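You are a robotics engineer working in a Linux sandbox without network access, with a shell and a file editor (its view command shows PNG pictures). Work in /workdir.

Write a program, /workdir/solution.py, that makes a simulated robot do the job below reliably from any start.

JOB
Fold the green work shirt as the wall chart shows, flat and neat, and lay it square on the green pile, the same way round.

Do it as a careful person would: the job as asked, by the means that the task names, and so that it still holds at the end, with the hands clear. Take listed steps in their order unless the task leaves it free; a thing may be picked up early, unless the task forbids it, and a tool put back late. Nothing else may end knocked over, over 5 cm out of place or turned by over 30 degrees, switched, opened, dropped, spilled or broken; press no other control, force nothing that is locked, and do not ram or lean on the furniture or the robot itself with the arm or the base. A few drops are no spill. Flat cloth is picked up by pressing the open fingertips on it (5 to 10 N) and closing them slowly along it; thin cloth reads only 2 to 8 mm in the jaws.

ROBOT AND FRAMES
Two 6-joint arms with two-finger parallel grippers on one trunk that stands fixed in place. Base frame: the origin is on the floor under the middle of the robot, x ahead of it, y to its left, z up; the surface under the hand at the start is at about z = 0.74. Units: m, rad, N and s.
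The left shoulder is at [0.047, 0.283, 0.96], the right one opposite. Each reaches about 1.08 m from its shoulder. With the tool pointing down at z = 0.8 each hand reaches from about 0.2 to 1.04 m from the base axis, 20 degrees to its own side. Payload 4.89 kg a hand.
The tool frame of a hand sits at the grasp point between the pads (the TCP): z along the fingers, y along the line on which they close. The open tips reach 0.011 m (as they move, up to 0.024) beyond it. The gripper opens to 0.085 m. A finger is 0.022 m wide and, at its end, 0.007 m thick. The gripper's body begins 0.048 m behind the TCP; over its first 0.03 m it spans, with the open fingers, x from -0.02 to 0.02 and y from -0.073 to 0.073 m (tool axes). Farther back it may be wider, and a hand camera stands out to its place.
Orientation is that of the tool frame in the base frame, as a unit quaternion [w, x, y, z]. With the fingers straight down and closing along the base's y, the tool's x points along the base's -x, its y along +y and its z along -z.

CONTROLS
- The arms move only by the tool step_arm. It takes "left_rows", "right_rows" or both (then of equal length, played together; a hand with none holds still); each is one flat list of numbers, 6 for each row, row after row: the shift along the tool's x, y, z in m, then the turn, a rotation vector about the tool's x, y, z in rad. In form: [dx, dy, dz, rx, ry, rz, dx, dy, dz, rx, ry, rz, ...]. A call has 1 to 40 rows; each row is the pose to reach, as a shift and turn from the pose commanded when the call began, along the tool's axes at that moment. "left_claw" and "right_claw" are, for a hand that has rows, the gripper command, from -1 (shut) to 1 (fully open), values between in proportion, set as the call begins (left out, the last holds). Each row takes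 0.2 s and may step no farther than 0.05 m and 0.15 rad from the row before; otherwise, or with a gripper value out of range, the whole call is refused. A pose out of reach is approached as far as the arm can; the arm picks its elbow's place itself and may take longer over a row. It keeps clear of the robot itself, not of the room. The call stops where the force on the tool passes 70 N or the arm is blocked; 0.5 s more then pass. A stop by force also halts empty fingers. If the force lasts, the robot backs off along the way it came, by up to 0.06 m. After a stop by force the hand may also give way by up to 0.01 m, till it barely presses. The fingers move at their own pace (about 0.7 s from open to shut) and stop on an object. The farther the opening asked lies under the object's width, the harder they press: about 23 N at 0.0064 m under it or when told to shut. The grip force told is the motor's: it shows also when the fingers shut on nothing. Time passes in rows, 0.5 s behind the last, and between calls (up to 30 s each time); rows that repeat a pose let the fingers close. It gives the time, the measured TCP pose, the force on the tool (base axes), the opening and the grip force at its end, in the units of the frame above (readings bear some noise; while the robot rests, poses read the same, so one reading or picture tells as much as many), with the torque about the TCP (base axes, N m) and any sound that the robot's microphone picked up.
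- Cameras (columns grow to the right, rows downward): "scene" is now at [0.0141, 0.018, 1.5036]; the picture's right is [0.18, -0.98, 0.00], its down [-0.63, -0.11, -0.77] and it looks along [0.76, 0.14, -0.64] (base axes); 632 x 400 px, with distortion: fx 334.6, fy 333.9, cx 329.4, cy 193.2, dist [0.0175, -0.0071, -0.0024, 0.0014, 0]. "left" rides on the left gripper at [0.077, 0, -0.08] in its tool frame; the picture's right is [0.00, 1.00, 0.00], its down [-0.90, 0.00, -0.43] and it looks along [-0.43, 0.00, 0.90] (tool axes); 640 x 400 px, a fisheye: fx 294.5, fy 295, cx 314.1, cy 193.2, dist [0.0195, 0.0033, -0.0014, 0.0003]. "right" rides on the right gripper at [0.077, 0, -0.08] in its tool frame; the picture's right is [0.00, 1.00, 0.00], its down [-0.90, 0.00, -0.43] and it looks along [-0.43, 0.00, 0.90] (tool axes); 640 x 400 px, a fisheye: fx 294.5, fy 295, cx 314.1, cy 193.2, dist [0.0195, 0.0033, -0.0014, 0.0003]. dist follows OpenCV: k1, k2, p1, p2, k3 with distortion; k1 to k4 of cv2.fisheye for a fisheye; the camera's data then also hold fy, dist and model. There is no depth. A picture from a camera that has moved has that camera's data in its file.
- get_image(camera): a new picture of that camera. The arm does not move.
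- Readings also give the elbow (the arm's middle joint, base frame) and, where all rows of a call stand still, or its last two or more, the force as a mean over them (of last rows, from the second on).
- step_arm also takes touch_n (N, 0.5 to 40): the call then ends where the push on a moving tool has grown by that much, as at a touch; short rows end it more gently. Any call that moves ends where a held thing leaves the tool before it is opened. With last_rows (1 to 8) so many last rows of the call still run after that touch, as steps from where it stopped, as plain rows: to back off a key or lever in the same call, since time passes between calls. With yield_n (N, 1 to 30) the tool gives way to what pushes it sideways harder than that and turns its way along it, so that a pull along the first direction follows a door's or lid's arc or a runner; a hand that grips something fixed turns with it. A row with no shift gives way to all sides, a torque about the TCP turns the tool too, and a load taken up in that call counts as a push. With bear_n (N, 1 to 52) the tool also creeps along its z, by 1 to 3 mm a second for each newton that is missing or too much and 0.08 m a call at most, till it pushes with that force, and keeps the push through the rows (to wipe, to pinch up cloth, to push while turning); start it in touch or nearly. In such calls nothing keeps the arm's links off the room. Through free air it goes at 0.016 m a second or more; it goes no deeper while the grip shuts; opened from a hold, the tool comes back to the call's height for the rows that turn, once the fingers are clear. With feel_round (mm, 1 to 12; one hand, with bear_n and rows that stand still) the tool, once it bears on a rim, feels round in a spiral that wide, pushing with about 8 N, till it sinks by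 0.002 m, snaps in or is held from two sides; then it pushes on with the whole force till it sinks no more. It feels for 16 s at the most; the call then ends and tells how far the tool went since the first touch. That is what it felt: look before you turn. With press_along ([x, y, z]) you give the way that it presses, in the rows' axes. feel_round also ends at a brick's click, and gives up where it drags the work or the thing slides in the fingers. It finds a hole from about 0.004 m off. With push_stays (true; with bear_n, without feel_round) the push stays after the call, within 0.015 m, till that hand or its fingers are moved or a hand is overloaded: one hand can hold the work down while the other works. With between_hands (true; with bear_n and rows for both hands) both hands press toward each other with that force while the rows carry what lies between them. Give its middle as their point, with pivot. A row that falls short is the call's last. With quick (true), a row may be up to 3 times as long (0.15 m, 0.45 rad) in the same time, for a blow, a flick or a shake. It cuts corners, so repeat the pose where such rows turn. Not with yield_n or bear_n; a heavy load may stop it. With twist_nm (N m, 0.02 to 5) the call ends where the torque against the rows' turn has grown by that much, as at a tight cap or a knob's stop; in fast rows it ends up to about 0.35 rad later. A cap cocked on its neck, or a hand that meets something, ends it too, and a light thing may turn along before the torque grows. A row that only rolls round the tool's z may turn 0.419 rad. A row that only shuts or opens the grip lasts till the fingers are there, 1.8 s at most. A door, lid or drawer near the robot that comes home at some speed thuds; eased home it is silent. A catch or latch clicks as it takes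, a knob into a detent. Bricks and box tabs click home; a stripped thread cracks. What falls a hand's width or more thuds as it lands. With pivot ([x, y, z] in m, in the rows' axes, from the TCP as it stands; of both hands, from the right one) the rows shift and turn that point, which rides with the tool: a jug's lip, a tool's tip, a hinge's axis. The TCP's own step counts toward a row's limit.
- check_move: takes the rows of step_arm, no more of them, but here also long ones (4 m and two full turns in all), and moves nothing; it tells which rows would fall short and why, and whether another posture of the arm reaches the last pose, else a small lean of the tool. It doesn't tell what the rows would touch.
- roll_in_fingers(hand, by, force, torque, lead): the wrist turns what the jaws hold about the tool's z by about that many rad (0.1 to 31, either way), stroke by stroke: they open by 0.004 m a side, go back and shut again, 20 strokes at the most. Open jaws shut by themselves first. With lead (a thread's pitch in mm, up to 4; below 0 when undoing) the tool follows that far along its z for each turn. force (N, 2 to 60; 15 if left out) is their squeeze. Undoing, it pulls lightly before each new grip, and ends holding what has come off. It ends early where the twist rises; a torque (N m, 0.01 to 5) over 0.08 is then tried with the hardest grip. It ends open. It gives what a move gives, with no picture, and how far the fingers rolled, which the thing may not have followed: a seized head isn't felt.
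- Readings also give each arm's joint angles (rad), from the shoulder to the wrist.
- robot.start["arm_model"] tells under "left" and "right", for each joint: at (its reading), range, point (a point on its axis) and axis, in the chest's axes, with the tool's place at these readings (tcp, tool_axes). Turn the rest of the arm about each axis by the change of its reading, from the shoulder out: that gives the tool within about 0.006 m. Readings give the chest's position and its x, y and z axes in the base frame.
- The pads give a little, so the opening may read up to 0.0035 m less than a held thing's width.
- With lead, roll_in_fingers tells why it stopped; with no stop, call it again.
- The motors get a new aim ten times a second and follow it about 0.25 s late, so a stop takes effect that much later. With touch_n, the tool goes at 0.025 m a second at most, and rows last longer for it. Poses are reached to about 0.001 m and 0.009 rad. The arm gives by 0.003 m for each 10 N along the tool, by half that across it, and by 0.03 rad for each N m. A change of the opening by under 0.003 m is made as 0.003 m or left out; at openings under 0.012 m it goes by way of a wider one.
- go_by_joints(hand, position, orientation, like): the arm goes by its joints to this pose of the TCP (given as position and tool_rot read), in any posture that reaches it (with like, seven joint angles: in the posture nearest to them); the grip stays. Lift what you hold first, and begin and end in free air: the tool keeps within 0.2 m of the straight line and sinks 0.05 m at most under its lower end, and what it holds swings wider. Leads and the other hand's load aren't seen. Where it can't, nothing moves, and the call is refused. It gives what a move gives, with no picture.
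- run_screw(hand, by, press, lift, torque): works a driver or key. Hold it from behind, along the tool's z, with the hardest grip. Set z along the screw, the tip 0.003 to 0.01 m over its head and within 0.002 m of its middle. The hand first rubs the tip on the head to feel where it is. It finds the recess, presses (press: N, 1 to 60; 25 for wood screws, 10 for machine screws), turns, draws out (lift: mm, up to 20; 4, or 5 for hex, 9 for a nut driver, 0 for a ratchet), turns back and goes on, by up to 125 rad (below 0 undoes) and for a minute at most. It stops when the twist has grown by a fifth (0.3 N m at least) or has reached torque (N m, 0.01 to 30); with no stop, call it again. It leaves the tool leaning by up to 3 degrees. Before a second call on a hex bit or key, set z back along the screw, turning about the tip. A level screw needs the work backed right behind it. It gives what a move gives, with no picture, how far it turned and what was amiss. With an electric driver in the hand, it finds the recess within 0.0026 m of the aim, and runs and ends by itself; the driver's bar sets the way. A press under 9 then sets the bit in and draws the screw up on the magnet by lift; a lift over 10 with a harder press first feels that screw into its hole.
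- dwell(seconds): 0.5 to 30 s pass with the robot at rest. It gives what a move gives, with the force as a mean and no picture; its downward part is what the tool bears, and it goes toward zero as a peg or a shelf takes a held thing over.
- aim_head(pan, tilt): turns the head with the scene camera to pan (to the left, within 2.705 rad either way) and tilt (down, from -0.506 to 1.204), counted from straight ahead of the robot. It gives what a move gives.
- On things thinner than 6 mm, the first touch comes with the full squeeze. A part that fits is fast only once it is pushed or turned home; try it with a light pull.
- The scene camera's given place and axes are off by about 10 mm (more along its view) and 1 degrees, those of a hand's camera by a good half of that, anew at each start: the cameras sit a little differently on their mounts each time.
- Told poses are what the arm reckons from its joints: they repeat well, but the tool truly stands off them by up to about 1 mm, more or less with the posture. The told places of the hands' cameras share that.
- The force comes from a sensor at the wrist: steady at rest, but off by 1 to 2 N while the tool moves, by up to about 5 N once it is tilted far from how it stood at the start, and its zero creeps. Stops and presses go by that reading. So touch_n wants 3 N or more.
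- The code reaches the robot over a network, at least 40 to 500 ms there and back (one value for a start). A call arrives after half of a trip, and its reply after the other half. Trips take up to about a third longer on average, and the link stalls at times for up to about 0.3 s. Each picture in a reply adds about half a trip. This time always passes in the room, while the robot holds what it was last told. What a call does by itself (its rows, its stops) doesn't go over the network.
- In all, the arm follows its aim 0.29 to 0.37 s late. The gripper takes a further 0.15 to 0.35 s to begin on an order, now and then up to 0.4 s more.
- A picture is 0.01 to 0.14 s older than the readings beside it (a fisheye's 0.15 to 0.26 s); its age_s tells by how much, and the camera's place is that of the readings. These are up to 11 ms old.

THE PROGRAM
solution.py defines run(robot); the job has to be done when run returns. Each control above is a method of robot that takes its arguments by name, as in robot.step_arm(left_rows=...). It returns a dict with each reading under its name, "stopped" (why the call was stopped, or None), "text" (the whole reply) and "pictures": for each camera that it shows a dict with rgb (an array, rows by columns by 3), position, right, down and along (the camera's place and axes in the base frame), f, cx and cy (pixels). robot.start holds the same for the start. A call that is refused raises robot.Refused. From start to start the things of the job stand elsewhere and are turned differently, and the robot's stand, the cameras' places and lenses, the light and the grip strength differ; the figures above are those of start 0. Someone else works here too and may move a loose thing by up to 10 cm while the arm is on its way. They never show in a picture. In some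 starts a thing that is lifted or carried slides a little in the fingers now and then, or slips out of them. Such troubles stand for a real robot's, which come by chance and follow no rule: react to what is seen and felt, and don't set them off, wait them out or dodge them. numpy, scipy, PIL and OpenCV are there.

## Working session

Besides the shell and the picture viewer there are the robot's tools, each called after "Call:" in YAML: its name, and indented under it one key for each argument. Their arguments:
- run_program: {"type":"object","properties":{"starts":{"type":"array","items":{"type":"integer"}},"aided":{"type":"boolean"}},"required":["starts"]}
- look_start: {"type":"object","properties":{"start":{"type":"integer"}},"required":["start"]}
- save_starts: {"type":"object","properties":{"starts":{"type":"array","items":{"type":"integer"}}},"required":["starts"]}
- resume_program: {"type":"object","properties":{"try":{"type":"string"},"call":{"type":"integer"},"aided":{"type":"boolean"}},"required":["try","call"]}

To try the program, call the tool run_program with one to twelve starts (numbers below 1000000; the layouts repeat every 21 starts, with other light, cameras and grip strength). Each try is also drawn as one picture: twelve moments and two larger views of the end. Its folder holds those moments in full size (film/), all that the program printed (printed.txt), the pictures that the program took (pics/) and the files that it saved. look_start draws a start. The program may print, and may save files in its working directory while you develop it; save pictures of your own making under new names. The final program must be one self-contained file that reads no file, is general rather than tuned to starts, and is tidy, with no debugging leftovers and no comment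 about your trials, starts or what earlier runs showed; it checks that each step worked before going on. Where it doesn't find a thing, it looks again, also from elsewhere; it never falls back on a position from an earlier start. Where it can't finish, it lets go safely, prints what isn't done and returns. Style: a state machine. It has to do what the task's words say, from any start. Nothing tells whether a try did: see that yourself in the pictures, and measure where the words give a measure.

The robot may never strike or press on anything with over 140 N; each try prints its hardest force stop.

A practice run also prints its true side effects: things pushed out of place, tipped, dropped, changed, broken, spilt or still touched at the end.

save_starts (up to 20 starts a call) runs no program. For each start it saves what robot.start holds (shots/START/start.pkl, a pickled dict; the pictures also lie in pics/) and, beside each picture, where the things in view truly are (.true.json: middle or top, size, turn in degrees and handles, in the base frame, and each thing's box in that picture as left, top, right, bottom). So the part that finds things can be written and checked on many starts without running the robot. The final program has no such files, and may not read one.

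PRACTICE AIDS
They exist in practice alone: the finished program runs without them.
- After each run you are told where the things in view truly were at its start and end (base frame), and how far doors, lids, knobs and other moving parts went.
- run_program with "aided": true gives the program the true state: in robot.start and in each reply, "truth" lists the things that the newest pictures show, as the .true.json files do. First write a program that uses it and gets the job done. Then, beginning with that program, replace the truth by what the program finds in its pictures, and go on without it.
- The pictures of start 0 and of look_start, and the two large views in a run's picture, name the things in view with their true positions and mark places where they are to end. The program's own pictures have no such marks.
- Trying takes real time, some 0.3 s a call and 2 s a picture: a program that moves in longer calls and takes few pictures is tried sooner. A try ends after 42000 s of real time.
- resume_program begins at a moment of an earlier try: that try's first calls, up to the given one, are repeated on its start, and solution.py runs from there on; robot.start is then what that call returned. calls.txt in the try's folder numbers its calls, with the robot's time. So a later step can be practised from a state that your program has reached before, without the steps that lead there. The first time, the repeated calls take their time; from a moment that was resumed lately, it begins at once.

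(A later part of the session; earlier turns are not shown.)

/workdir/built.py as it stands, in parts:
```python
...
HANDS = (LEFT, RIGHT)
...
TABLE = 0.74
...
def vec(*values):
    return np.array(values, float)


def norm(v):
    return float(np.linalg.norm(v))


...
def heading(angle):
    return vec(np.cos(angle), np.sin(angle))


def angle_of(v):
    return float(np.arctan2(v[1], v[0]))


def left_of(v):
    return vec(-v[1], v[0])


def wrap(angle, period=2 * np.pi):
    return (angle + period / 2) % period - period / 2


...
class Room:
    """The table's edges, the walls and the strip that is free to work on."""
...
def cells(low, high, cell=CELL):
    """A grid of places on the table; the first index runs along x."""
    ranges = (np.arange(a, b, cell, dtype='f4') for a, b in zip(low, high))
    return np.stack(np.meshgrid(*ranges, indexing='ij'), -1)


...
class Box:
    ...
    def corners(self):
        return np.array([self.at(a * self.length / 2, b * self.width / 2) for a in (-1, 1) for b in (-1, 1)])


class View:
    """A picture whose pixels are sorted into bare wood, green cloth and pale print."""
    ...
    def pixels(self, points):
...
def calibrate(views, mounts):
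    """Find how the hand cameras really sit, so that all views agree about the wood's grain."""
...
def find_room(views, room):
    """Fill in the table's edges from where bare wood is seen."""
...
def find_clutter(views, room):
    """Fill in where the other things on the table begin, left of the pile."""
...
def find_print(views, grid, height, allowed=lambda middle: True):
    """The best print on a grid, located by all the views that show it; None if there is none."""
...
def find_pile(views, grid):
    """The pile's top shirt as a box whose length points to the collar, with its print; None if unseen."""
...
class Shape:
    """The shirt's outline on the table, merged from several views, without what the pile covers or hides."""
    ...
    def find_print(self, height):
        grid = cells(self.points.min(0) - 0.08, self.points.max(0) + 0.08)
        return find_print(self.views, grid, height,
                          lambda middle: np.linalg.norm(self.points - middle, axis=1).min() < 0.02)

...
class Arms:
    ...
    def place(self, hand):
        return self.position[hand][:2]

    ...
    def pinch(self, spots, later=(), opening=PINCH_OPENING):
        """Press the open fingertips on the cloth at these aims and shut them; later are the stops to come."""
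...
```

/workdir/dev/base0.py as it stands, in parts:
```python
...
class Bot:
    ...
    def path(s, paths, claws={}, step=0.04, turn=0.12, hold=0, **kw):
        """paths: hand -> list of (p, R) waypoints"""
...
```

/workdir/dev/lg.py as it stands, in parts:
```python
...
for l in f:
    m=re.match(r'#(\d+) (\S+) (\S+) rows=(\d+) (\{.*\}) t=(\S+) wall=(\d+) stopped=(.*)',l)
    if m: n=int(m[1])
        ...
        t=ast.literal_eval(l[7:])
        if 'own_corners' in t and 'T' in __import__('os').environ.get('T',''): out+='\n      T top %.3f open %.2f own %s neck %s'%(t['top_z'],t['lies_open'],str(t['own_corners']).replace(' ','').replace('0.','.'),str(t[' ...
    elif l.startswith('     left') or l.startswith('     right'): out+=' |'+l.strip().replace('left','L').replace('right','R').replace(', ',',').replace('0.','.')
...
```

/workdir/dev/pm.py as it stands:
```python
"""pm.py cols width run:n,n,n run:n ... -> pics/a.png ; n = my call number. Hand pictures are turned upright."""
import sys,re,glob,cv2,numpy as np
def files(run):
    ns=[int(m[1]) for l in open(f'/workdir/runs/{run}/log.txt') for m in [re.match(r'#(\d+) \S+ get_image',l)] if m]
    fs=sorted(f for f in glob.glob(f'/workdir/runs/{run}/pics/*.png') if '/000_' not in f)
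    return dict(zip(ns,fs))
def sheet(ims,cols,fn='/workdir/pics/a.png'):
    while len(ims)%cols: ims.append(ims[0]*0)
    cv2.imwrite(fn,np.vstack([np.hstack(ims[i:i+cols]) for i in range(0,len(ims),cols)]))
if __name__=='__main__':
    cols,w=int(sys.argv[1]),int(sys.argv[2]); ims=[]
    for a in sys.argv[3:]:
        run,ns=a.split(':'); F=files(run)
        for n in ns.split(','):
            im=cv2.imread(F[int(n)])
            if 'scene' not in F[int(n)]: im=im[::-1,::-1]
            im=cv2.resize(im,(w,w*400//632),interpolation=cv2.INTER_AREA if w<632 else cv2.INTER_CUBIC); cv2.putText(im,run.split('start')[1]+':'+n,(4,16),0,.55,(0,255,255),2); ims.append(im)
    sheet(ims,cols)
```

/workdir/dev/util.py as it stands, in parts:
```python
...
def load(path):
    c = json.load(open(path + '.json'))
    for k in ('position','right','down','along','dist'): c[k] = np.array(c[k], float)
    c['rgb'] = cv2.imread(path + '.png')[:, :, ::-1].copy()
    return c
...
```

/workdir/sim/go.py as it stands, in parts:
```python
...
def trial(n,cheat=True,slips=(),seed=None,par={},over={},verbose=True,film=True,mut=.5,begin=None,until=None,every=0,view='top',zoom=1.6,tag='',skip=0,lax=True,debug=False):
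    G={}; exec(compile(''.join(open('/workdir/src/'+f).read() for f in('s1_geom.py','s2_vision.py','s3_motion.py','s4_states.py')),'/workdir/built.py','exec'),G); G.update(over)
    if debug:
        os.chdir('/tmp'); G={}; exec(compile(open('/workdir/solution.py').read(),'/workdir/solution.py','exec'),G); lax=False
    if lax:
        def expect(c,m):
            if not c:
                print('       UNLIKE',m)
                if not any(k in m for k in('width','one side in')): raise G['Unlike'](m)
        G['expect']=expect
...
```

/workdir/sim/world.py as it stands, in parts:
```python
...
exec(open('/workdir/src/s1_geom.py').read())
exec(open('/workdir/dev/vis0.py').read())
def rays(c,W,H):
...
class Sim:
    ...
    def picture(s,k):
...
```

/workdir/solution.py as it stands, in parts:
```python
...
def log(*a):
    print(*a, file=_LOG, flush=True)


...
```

```bash
cd /workdir; cat > dev/rv.py <<'E'
"""Helpers to look at a real run with the program's own vision."""
import sys,re,ast,glob,json; sys.path.insert(0,'/workdir/dev')
from util import load,save
from pm import files,sheet
exec(open('/workdir/built.py').read())
class Run:
    def __init__(s,run):
        s.run=run; s.F=files(run); d=f'/workdir/runs/{run}'; s.M={c:np.zeros(6) for c in('left','right','scene')}
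        s.first={c:View(c,load(f'{d}/pics/000_{c}'),s.M[c]) for c in s.M}
        s.T={}; s.pinch={}; s.state={}; s.cam={}; n=0; s.piles=[]; s.pos={}
        for l in open(d+'/log.txt'):
            m=re.match(r'#(\d+) (\S+)',l)
            if m:
                n=int(m[1]); s.state[n]=m[2]
                if n-1 in s.T: s.T[n]=s.T[n-1]
            if l.startswith('     T'):
                t=ast.literal_eval(l[7:])
                if 'own_corners' in t: s.T[n]=t
                else: s.piles.append(t)
            if l.startswith('     pinch'): s.pinch[n+1]=ast.literal_eval(l[11:])
        V=[s.first[h] for h in HANDS]+[s.view(k) for k in sorted(s.F)[:4]]
        calibrate(V,s.M); r=s.room=Room(); find_room(V,r); r.pile=find_pile(V,cells((r.front,r.wall),(r.back,.3))); r.right=float(r.pile.corners()[:,1].max()); find_clutter(V,r); s.V=V
    def view(s,n):
        c=s.F[n][:-4].split('_')[-1]; return View(c,load(s.F[n][:-4]),s.M[c],s.first[c].wood)
    def pics(s,state): return [n for n in sorted(s.F) if s.state[n]==state]
class Top:
    """Top view (x up, y left) of one picture around a place."""
    def __init__(s,v,mid,half,h=.004,px=400,gain=1.):
        s.mid,s.half,s.px=vec(*mid[:2]),half,px; s.k=px/(2*half); t=(px/2-np.arange(px))/s.k
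        g=np.stack(np.meshgrid(s.mid[0]+t,s.mid[1]+t,indexing='ij'),-1).astype('f4'); u,w=v.pixels(np.dstack([g,np.full((px,px),TABLE+h,'f4')]))
        s.im=np.ascontiguousarray(np.clip(cv2.remap(v.picture['rgb'],u,w,cv2.INTER_CUBIC)*gain,0,255).astype('u1')[...,::-1])
    def p(s,q): return (int(round(s.px/2-(q[1]-s.mid[1])*s.k)),int(round(s.px/2-(q[0]-s.mid[0])*s.k)))
    def dot(s,q,c=(0,0,255),r=3): cv2.circle(s.im,s.p(q),r,c,-1)
    def line(s,a,b,c=(0,255,255)): cv2.line(s.im,s.p(a),s.p(b),c,1)
    def grip(s,pos,yaw,op=.045):
        for g in(-1,1): m=vec(*pos[:2])+g*left_of(heading(yaw))*op/2; s.line(m-.011*heading(yaw),m+.011*heading(yaw))
    def text(s,t): cv2.putText(s.im,t,(4,16),0,.5,(0,255,255),1)
E
cat > /tmp/t.py <<'E'
from rv import *
ims=[]
for n in (13,18,5,19,3,17,4,20):
    r=Run(f'006_start{n}'); k=r.pics('take_heap')[0]; c=r.T[0]['own_corners'][0]; t=Top(r.view(k),vec(*c[:2])+[.03,0],.09,gain=1.5); t.dot(c); t.grip(*r.pinch[11]['left']); t.text(str(n)); ims.append(t.im)
sheet(ims,4)
E
PYTHONPATH=dev python /tmp/t.py
```

```text
Traceback (most recent call last):
  File "/tmp/t.py", line 1, in <module>
    from rv import *
  File "/workdir/dev/rv.py", line 3, in <module>
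    from util import load,save
  File "/workdir/dev/util.py", line 1, in <module>
    import json, pickle, numpy as np, cv2
ModuleNotFoundError: No module named 'cv2'
```

View /workdir/pics/a.png

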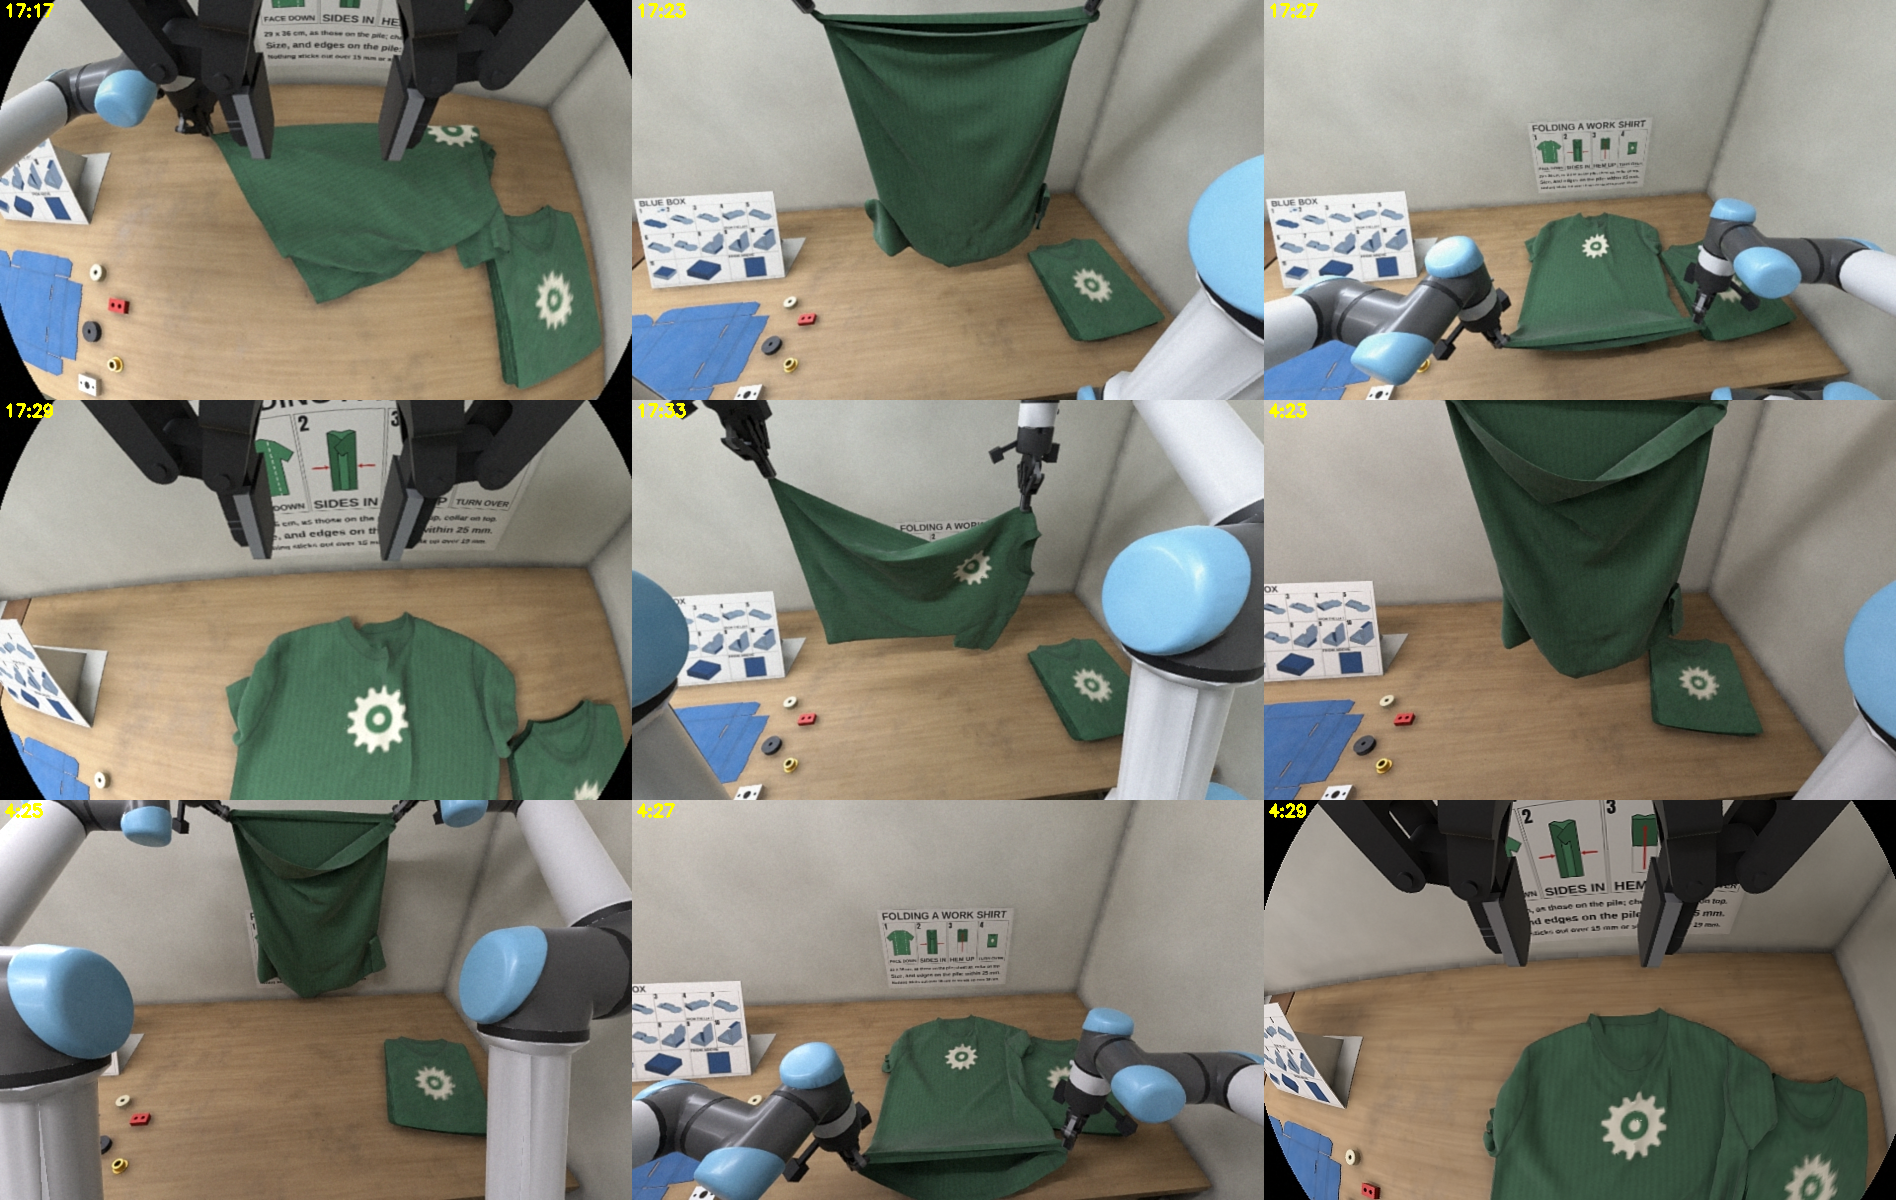

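```bash
cd /workdir; cp /tmp/t.py dev/t.py; python dev/t.py && echo ok
```

```text
ok
```

View /workdir/pics/a.png

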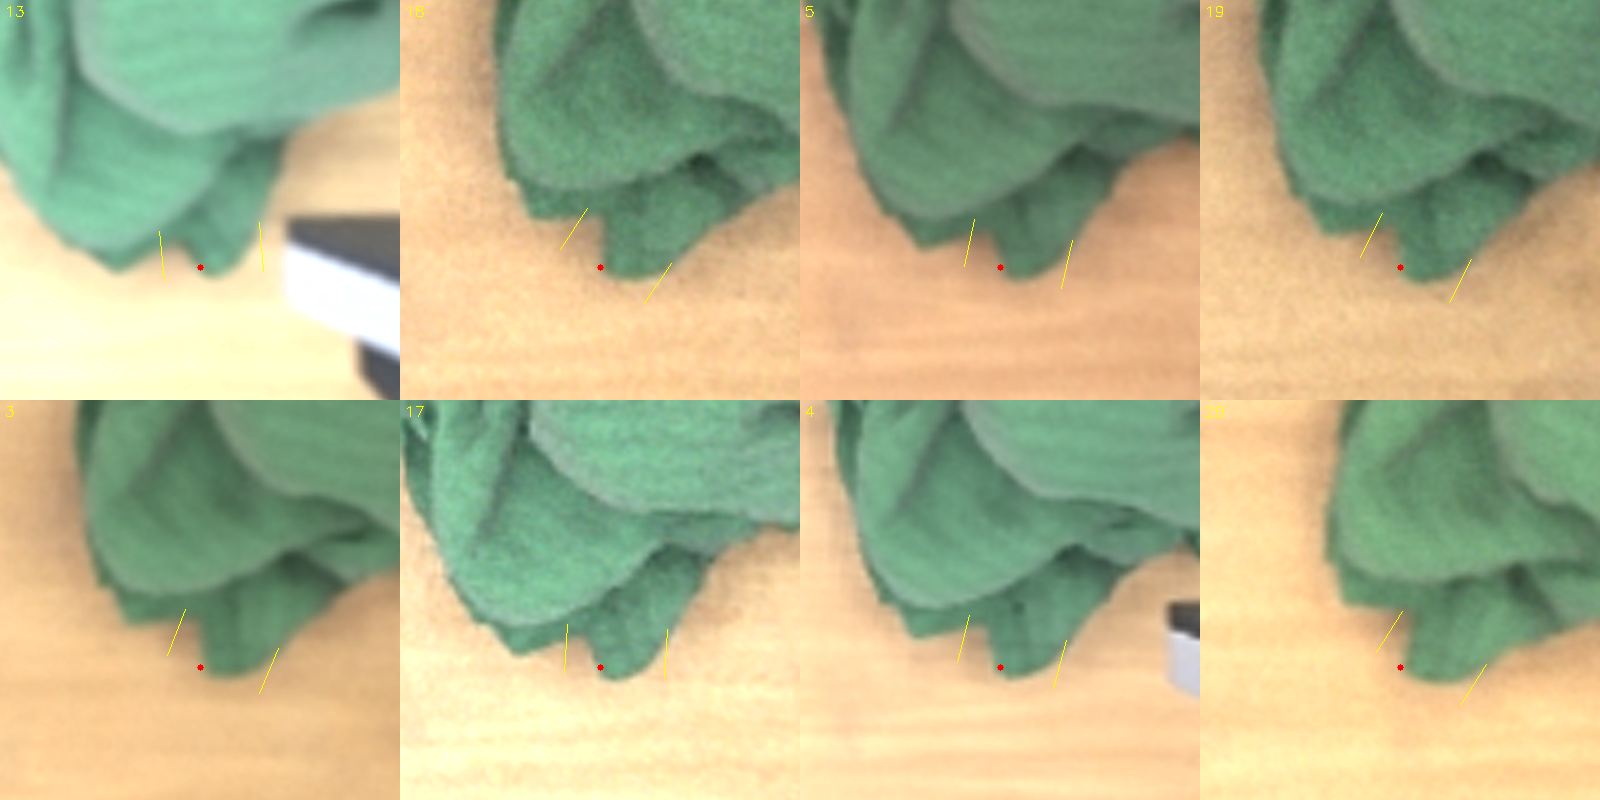

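```bash
cd /workdir; python dev/pm.py 3 632 006_start13:18,26,47 006_start5:18,26,41 006_start17:39,48 006_start13:54 && echo ok
```

```text
ok
```

View /workdir/pics/a.png

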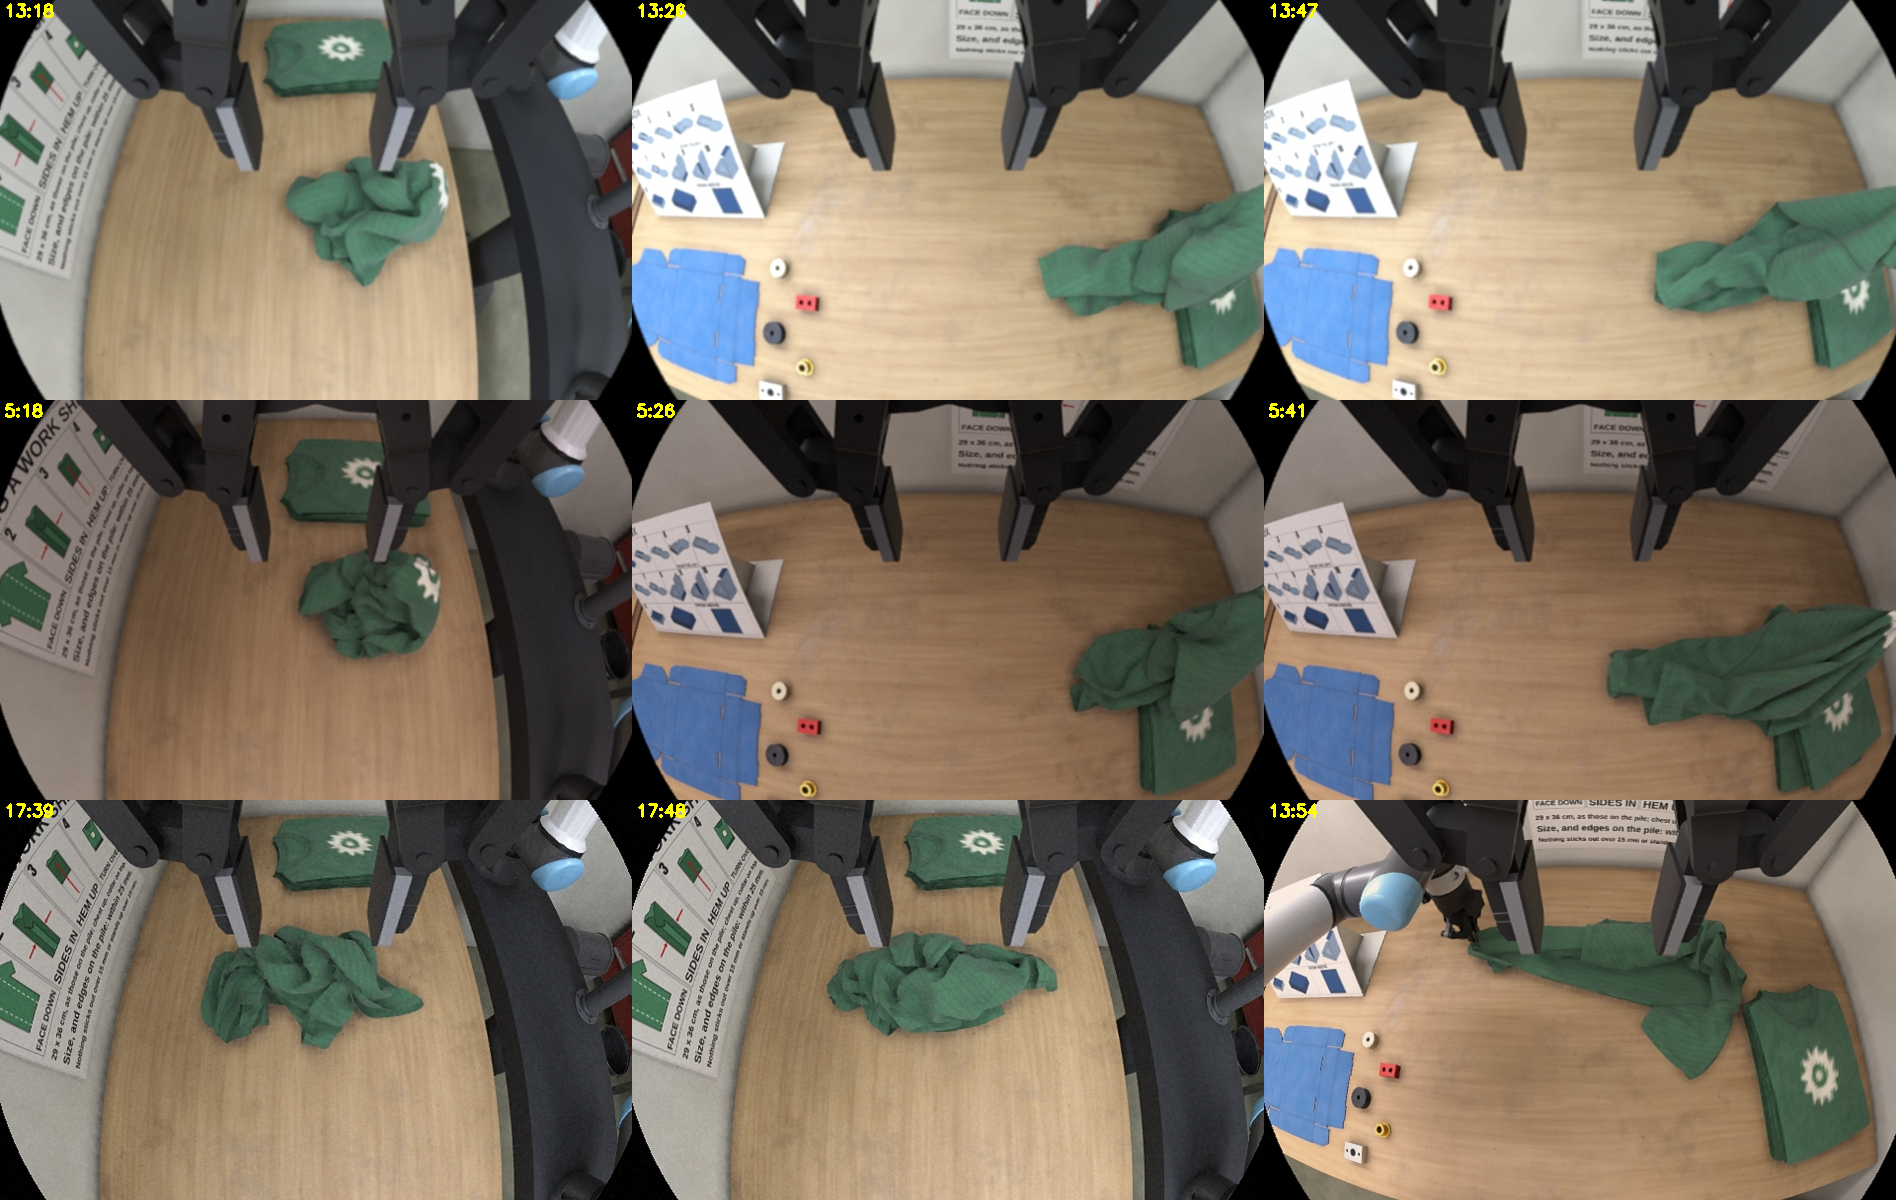

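```bash
cd /workdir; for n in 0 6 14 3 7 15 4 10 16; do echo "-- $n"; grep -A2 '^at \|^shut ' runs/005_start$n/log.txt | grep -v '^--' | awk '/^(at|shut)/{printf "\n%s %s ",$1,$2} /0\.7[67][0-9]*\] F/{printf "%s",$0}' | sed 's/  */ /g' | cut -c1-200; done
```

```text
-- 0

at t=7.5 left [0.8302, 0.0568, 0.7691] F[0.7, 0.8, 5.2] w0.0456 ff0.8 
shut t=10.0 left [0.8305, 0.0565, 0.7709] F[1.1, -0.4, 7.4] w0.0076 ff13.7 
at t=20.6 right [0.618, 0.0042, 0.7664] F[-0.2, -0.3, 1.5] w0.0452 ff0.4
shut t=23.6 right [0.6185, 0.0045, 0.767] F[-0.8, 0.3, 7.2] w0.0072 ff15.9
at t=40.0 
shut t=42.0 
-- 6

at t=5.8 left [0.7677, -0.0183, 0.7689] F[0.7, 0.7, 4.8] w0.0455 ff0.4 
shut t=8.5 left [0.7679, -0.0186, 0.7708] F[-0.2, -1.1, 6.7] w0.0064 ff17.3 
at t=17.8 right [0.6393, -0.0949, 0.7665] F[0.0, -0.3, 0.6] w0.0452 ff0.1
shut t=20.8 right [0.64, -0.0952, 0.767] F[0.6, 0.7, 6.6] w0.0035 ff29.6
at t=34.5 left [0.5298, -0.1177, 0.7667] F[0.0, 0.1, 0.8] w0.0452 ff0.1 
shut t=40.3 left [0.5307, -0.1186, 0.7667] F[0.5, -0.8, 6.0] w0.0055 ff2.6 
at t=59.5 left [0.6814, 0.1982, 0.77] F[-0.3, 0.9, 9.3] w0.0461 ff1.7 right [0.6638, -0.1818, 0.767] F[0.4, -0.4, 1.6] w0.0447 ff0.2
shut t=65.4 left [0.6827, 0.1978, 0.7739] F[1.0, 0.3, 6.5] w0.0067 ff15.6 right [0.6644, -0.1815, 0.7685] F[1.0, -0.1, 6.8] w0.0084 ff22.0
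-- 14

at t=7.2 left [0.7742, -0.0737, 0.769] F[0.9, 0.4, 4.8] w0.0456 ff0.5 
shut t=9.9 left [0.7743, -0.0738, 0.7708] F[0.9, -0.9, 8.4] w0.0076 ff16.0 
at t=20.0 right [0.4931, -0.1128, 0.7672] F[-0.1, 0.0, 0.7] w0.0452 ff0.1
shut t=24.5 right [0.493, -0.1127, 0.7664] F[0.7, 1.5, 5.3] w0.0024 ff28.9
at t=40.0 left [0.4176, -0.0923, 0.7653] F[0.5, 0.2, 1.2] w0.0448 ff0.1 
shut t=45.9 left [0.4184, -0.0927, 0.7665] F[1.3, -0.9, 6.2] w0.0044 ff5.8 
at t=65.0 left [0.5723, 0.2359, 0.7694] F[0.2, 0.7, 9.4] w0.046 ff2.1 right [0.4909, -0.2336, 0.7673] F[-0.2, 0.1, 3.4] w0.0456 ff0.9
shut t=70.8 left [0.5727, 0.2353, 0.7722] F[1.7, 1.0, 6.5] w0.0028 ff11.4 right [0.4915, -0.2343, 0.7693] F[1.4, 0.1, 7.3] w0.006 ff20.3
-- 3

at t=6.7 left [0.8248, -0.0596, 0.7679] F[-0.2, 0.4, 9.0] w0.046 ff1.8 
shut t=9.9 left [0.8249, -0.0599, 0.7701] F[0.2, -1.2, 7.1] w0.0068 ff15.9 
at t=19.7 right [0.5609, -0.0486, 0.7651] F[-0.2, -0.2, 1.5] w0.0452 ff0.5
shut t=21.6 right [0.5616, -0.0486, 0.7666] F[0.3, -0.5, 5.6] w0.0032 ff5.8
at t=36.9 left [0.4475, -0.0362, 0.765] F[0.7, 0.9, 3.9] w0.0456 ff0.2 
shut t=40.5 left [0.4479, -0.0363, 0.7673] F[1.7, -0.8, 5.4] w0.0036 ff24.2 
at t=58.6 left [0.6101, 0.2541, 0.7677] F[-0.6, -0.1, 5.6] w0.0452 ff0.6 right [0.5538, -0.1462, 0.7661] F[-0.2, 0.1, 5.2] w0.0456 ff0.6
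shut t=65.4 left [0.6101, 0.2541, 0.7705] F[1.9, -0.6, 8.7] w0.0068 ff12.2 right [0.5543, -0.1455, 0.7685] F[2.4, -0.3, 7.7] w0.0068 ff17.6
-- 7

at t=6.0 left [0.7038, 0.0048, 0.7677] F[0.3, 0.3, 7.7] w0.0459 ff1.9 
shut t=12.4 left [0.7035, 0.0042, 0.7704] F[0.9, -1.8, 6.9] w0.0069 ff16.1 
at t=21.0 right [0.531, 0.0553, 0.766] F[0.3, 0.7, 2.8] w0.0453 ff0.5
shut t=23.3 right [0.5316, 0.0555, 0.7684] F[0.2, -0.7, 6.2] w0.0051 ff5.3
at t=37.5 left [0.44, 0.0342, 0.7661] F[-0.1, 0.4, -0.4] w0.0453 ff0.0 
shut t=39.2 left [0.4392, 0.0338, 0.7667] F[0.6, -0.1, 0.1] w0.0027 ff35.0 
at t=57.9 left [0.5981, 0.3567, 0.7683] F[-0.4, 0.2, 8.6] w0.0456 ff1.9 right [0.6028, -0.0262, 0.7682] F[0.5, 1.0, 6.3] w0.0456 ff1.6
shut t=60.7 left [0.5988, 0.3564, 0.7717] F[2.8, 0.0, 9.3] w0.0075 ff24.5 right [0.6034, -0.0261, 0.77] F[2.7, -0.4, 8.3] w0.0072 ff21.3
-- 15

at t=7.1 left [0.7973, -0.0457, 0.7672] F[0.8, -0.1, 6.1] w0.0456 ff0.7 
shut t=10.8 left [0.7971, -0.0464, 0.7689] F[0.8, -0.1, 6.3] w0.006 ff22.6 
at t=20.6 right [0.558, -0.0622, 0.7644] F[0.6, -0.2, 1.4] w0.0452 ff0.2
shut t=22.6 right [0.5583, -0.0623, 0.7664] F[-0.6, -0.9, 4.4] w0.0064 ff2.9
at t=37.4 left [0.4559, -0.055, 0.7663] F[-0.2, -0.3, 0.5] w0.0452 ff0.1 
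shut t=40.0 left [0.4561, -0.055, 0.7669] F[0.3, -0.1, 1.3] w0.0029 ff29.0 
at t=58.1 left [0.5787, 0.2876, 0.7678] F[-0.3, -0.4, 7.2] w0.0456 ff1.1 right [0.5739, -0.1118, 0.767] F[-0.3, 0.0, 5.4] w0.0456 ff0.9
shut t=64.9 left [0.5784, 0.2876, 0.769] F[1.0, -0.4, 5.7] w0.0036 ff8.4 right [0.574, -0.1116, 0.7689] F[0.3, 1.0, 6.4] w0.0072 ff11.4
-- 4

at t=6.9 left [0.7403, 0.0825, 0.7684] F[-0.3, 1.3, 6.6] w0.0458 ff1.9 
shut t=13.5 left [0.7408, 0.0823, 0.7713] F[1.2, 0.6, 7.9] w0.008 ff12.9 
at t=23.4 right [0.5291, 0.006, 0.7664] F[-0.2, -0.5, 3.3] w0.0455 ff0.7
shut t=26.1 right [0.5295, 0.0064, 0.7683] F[-1.2, -0.4, 7.4] w0.0073 ff19.2
at t=40.7 left [0.5608, -0.1005, 0.7654] F[-0.3, 0.5, 1.0] w0.0448 ff0.2 
shut t=42.6 left [0.561, -0.0999, 0.7669] F[0.3, -0.4, 4.2] w0.0073 ff2.7 
-- 10

at t=6.4 left [0.6785, 0.0263, 0.7673] F[0.5, 0.0, 5.9] w0.046 ff1.0 
shut t=13.2 left [0.6784, 0.0261, 0.7688] F[1.3, -0.3, 5.7] w0.0077 ff11.2 
at t=24.2 right [0.4667, -0.0344, 0.7681] F[-1.9, 0.0, 10.0] w0.046 ff2.9
shut t=31.0 right [0.4678, -0.034, 0.7713] F[-1.6, 0.0, 11.0] w0.0079 ff11.0
at t=45.8 
shut t=47.8 
-- 16

at t=6.7 left [0.8355, -0.0923, 0.7667] F[0.7, 0.4, 5.2] w0.0461 ff1.9 
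shut t=13.3 left [0.8359, -0.0929, 0.7682] F[0.2, 0.2, 5.7] w0.0068 ff12.2 
at t=22.3 right [0.6022, -0.0982, 0.7649] F[0.2, -0.8, 2.4] w0.0452 ff0.5
shut t=24.7 right [0.6023, -0.0982, 0.7671] F[0.0, 0.1, 5.3] w0.0048 ff3.4
at t=40.3 left [0.4951, -0.0865, 0.7657] F[0.0, -0.2, 0.0] w0.0452 ff0.1 
shut t=42.7 left [0.4948, -0.087, 0.7658] F[0.4, -0.3, 1.7] w0.0041 ff4.9 
at t=59.0 left [0.5347, 0.2256, 0.7664] F[-0.1, 0.2, 1.0] w0.0452 ff0.0 right [0.5537, -0.1974, 0.7688] F[-1.0, -0.7, 10.9] w0.0461 ff2.9
shut t=60.8 left [0.5349, 0.2259, 0.7683] F[0.6, -0.6, 4.8] w0.0065 ff15.7 right [0.554, -0.1972, 0.7717] F[0.2, -1.0, 8.0] w0.0056 ff11.7
```

```bash
cd /workdir; cat > dev/t.py <<'E'
from rv import *
for n in (3,8,20,0,12,1,17,4,19,13,5):
    r=Run(f'006_start{n}'); k=r.pics('take_second_corner')[0]; s=Shape([r.view(k)],r.room); c=r.T[k]['own_corners']
    tip,_=s.tip(lambda p:p@heading(.9*np.pi)); print(n,'area %.3f'%s.area,'tip-held',(tip-c[0][:2]).round(3),'%.3f'%norm(tip-c[0][:2]),'tip-true',(tip-c[1][:2]).round(3),'strip %.3f'%(r.room.left-r.room.right),'pile spin %.1f'%np.degrees(wrap(r.room.pile.gear.spin-r.room.pile.angle,np.pi/6)))
for n in (17,4):
    r=Run(f'006_start{n}'); k=r.pics('take_shoulder')[0]; v=r.view(k); s=Shape([v],r.room); g=s.find_print(.005); t=r.T[k]
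    print(n,s.area,g.middle,g.spin and np.degrees(g.spin),t['neck'],np.degrees(angle_of(vec(*t['neck'][:2])-g.middle)),np.degrees(angle_of(vec(*t['own_corners'][2][:2])-t['own_corners'][3][:2]))+90)
E
python dev/t.py
```

```text
3 area 0.154 tip-held [-0.375 -0.243] 0.447 tip-true [-0.031 -0.023] strip 0.625 pile spin -7.7
8 area 0.160 tip-held [-0.371 -0.221] 0.432 tip-true [-0.02  -0.003] strip 0.675 pile spin -8.1
20 area 0.166 tip-held [-0.372 -0.22 ] 0.432 tip-true [-0.027 -0.001] strip 0.690 pile spin -8.2
0 area 0.146 tip-held [-0.4   -0.226] 0.459 tip-true [-0.006 -0.008] strip 0.700 pile spin -8.7
12 area 0.155 tip-held [-0.359 -0.237] 0.430 tip-true [-0.026 -0.016] strip 0.665 pile spin -9.1
1 area 0.174 tip-held [-0.397 -0.226] 0.457 tip-true [-0.02  -0.008] strip 0.690 pile spin -8.4
17 area 0.157 tip-held [-0.341 -0.248] 0.421 tip-true [ 0.004 -0.004] strip 0.705 pile spin -8.9
4 area 0.131 tip-held [-0.325 -0.24 ] 0.403 tip-true [-0.012  0.008] strip 0.660 pile spin -8.0
19 area 0.161 tip-held [-0.36  -0.233] 0.429 tip-true [ 0.001 -0.004] strip 0.675 pile spin -8.6
13 area 0.104 tip-held [-0.265 -0.454] 0.525 tip-true [-0.304 -0.423] strip 0.695 pile spin -9.3
5 area 0.138 tip-held [-0.255 -0.175] 0.309 tip-true [-0.079 -0.094] strip 0.625 pile spin -8.7
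17 0.14994375000000001 [ 0.69002018 -0.09436789] -13.572905 [0.869, -0.089, 0.746] 1.7178771960859989 -4.102796923242025
4 0.13292500000000002 [ 0.68930291 -0.08457801] -8.214489 [0.897, -0.074, 0.742] 2.915554100480188 4.8417316845448255
```

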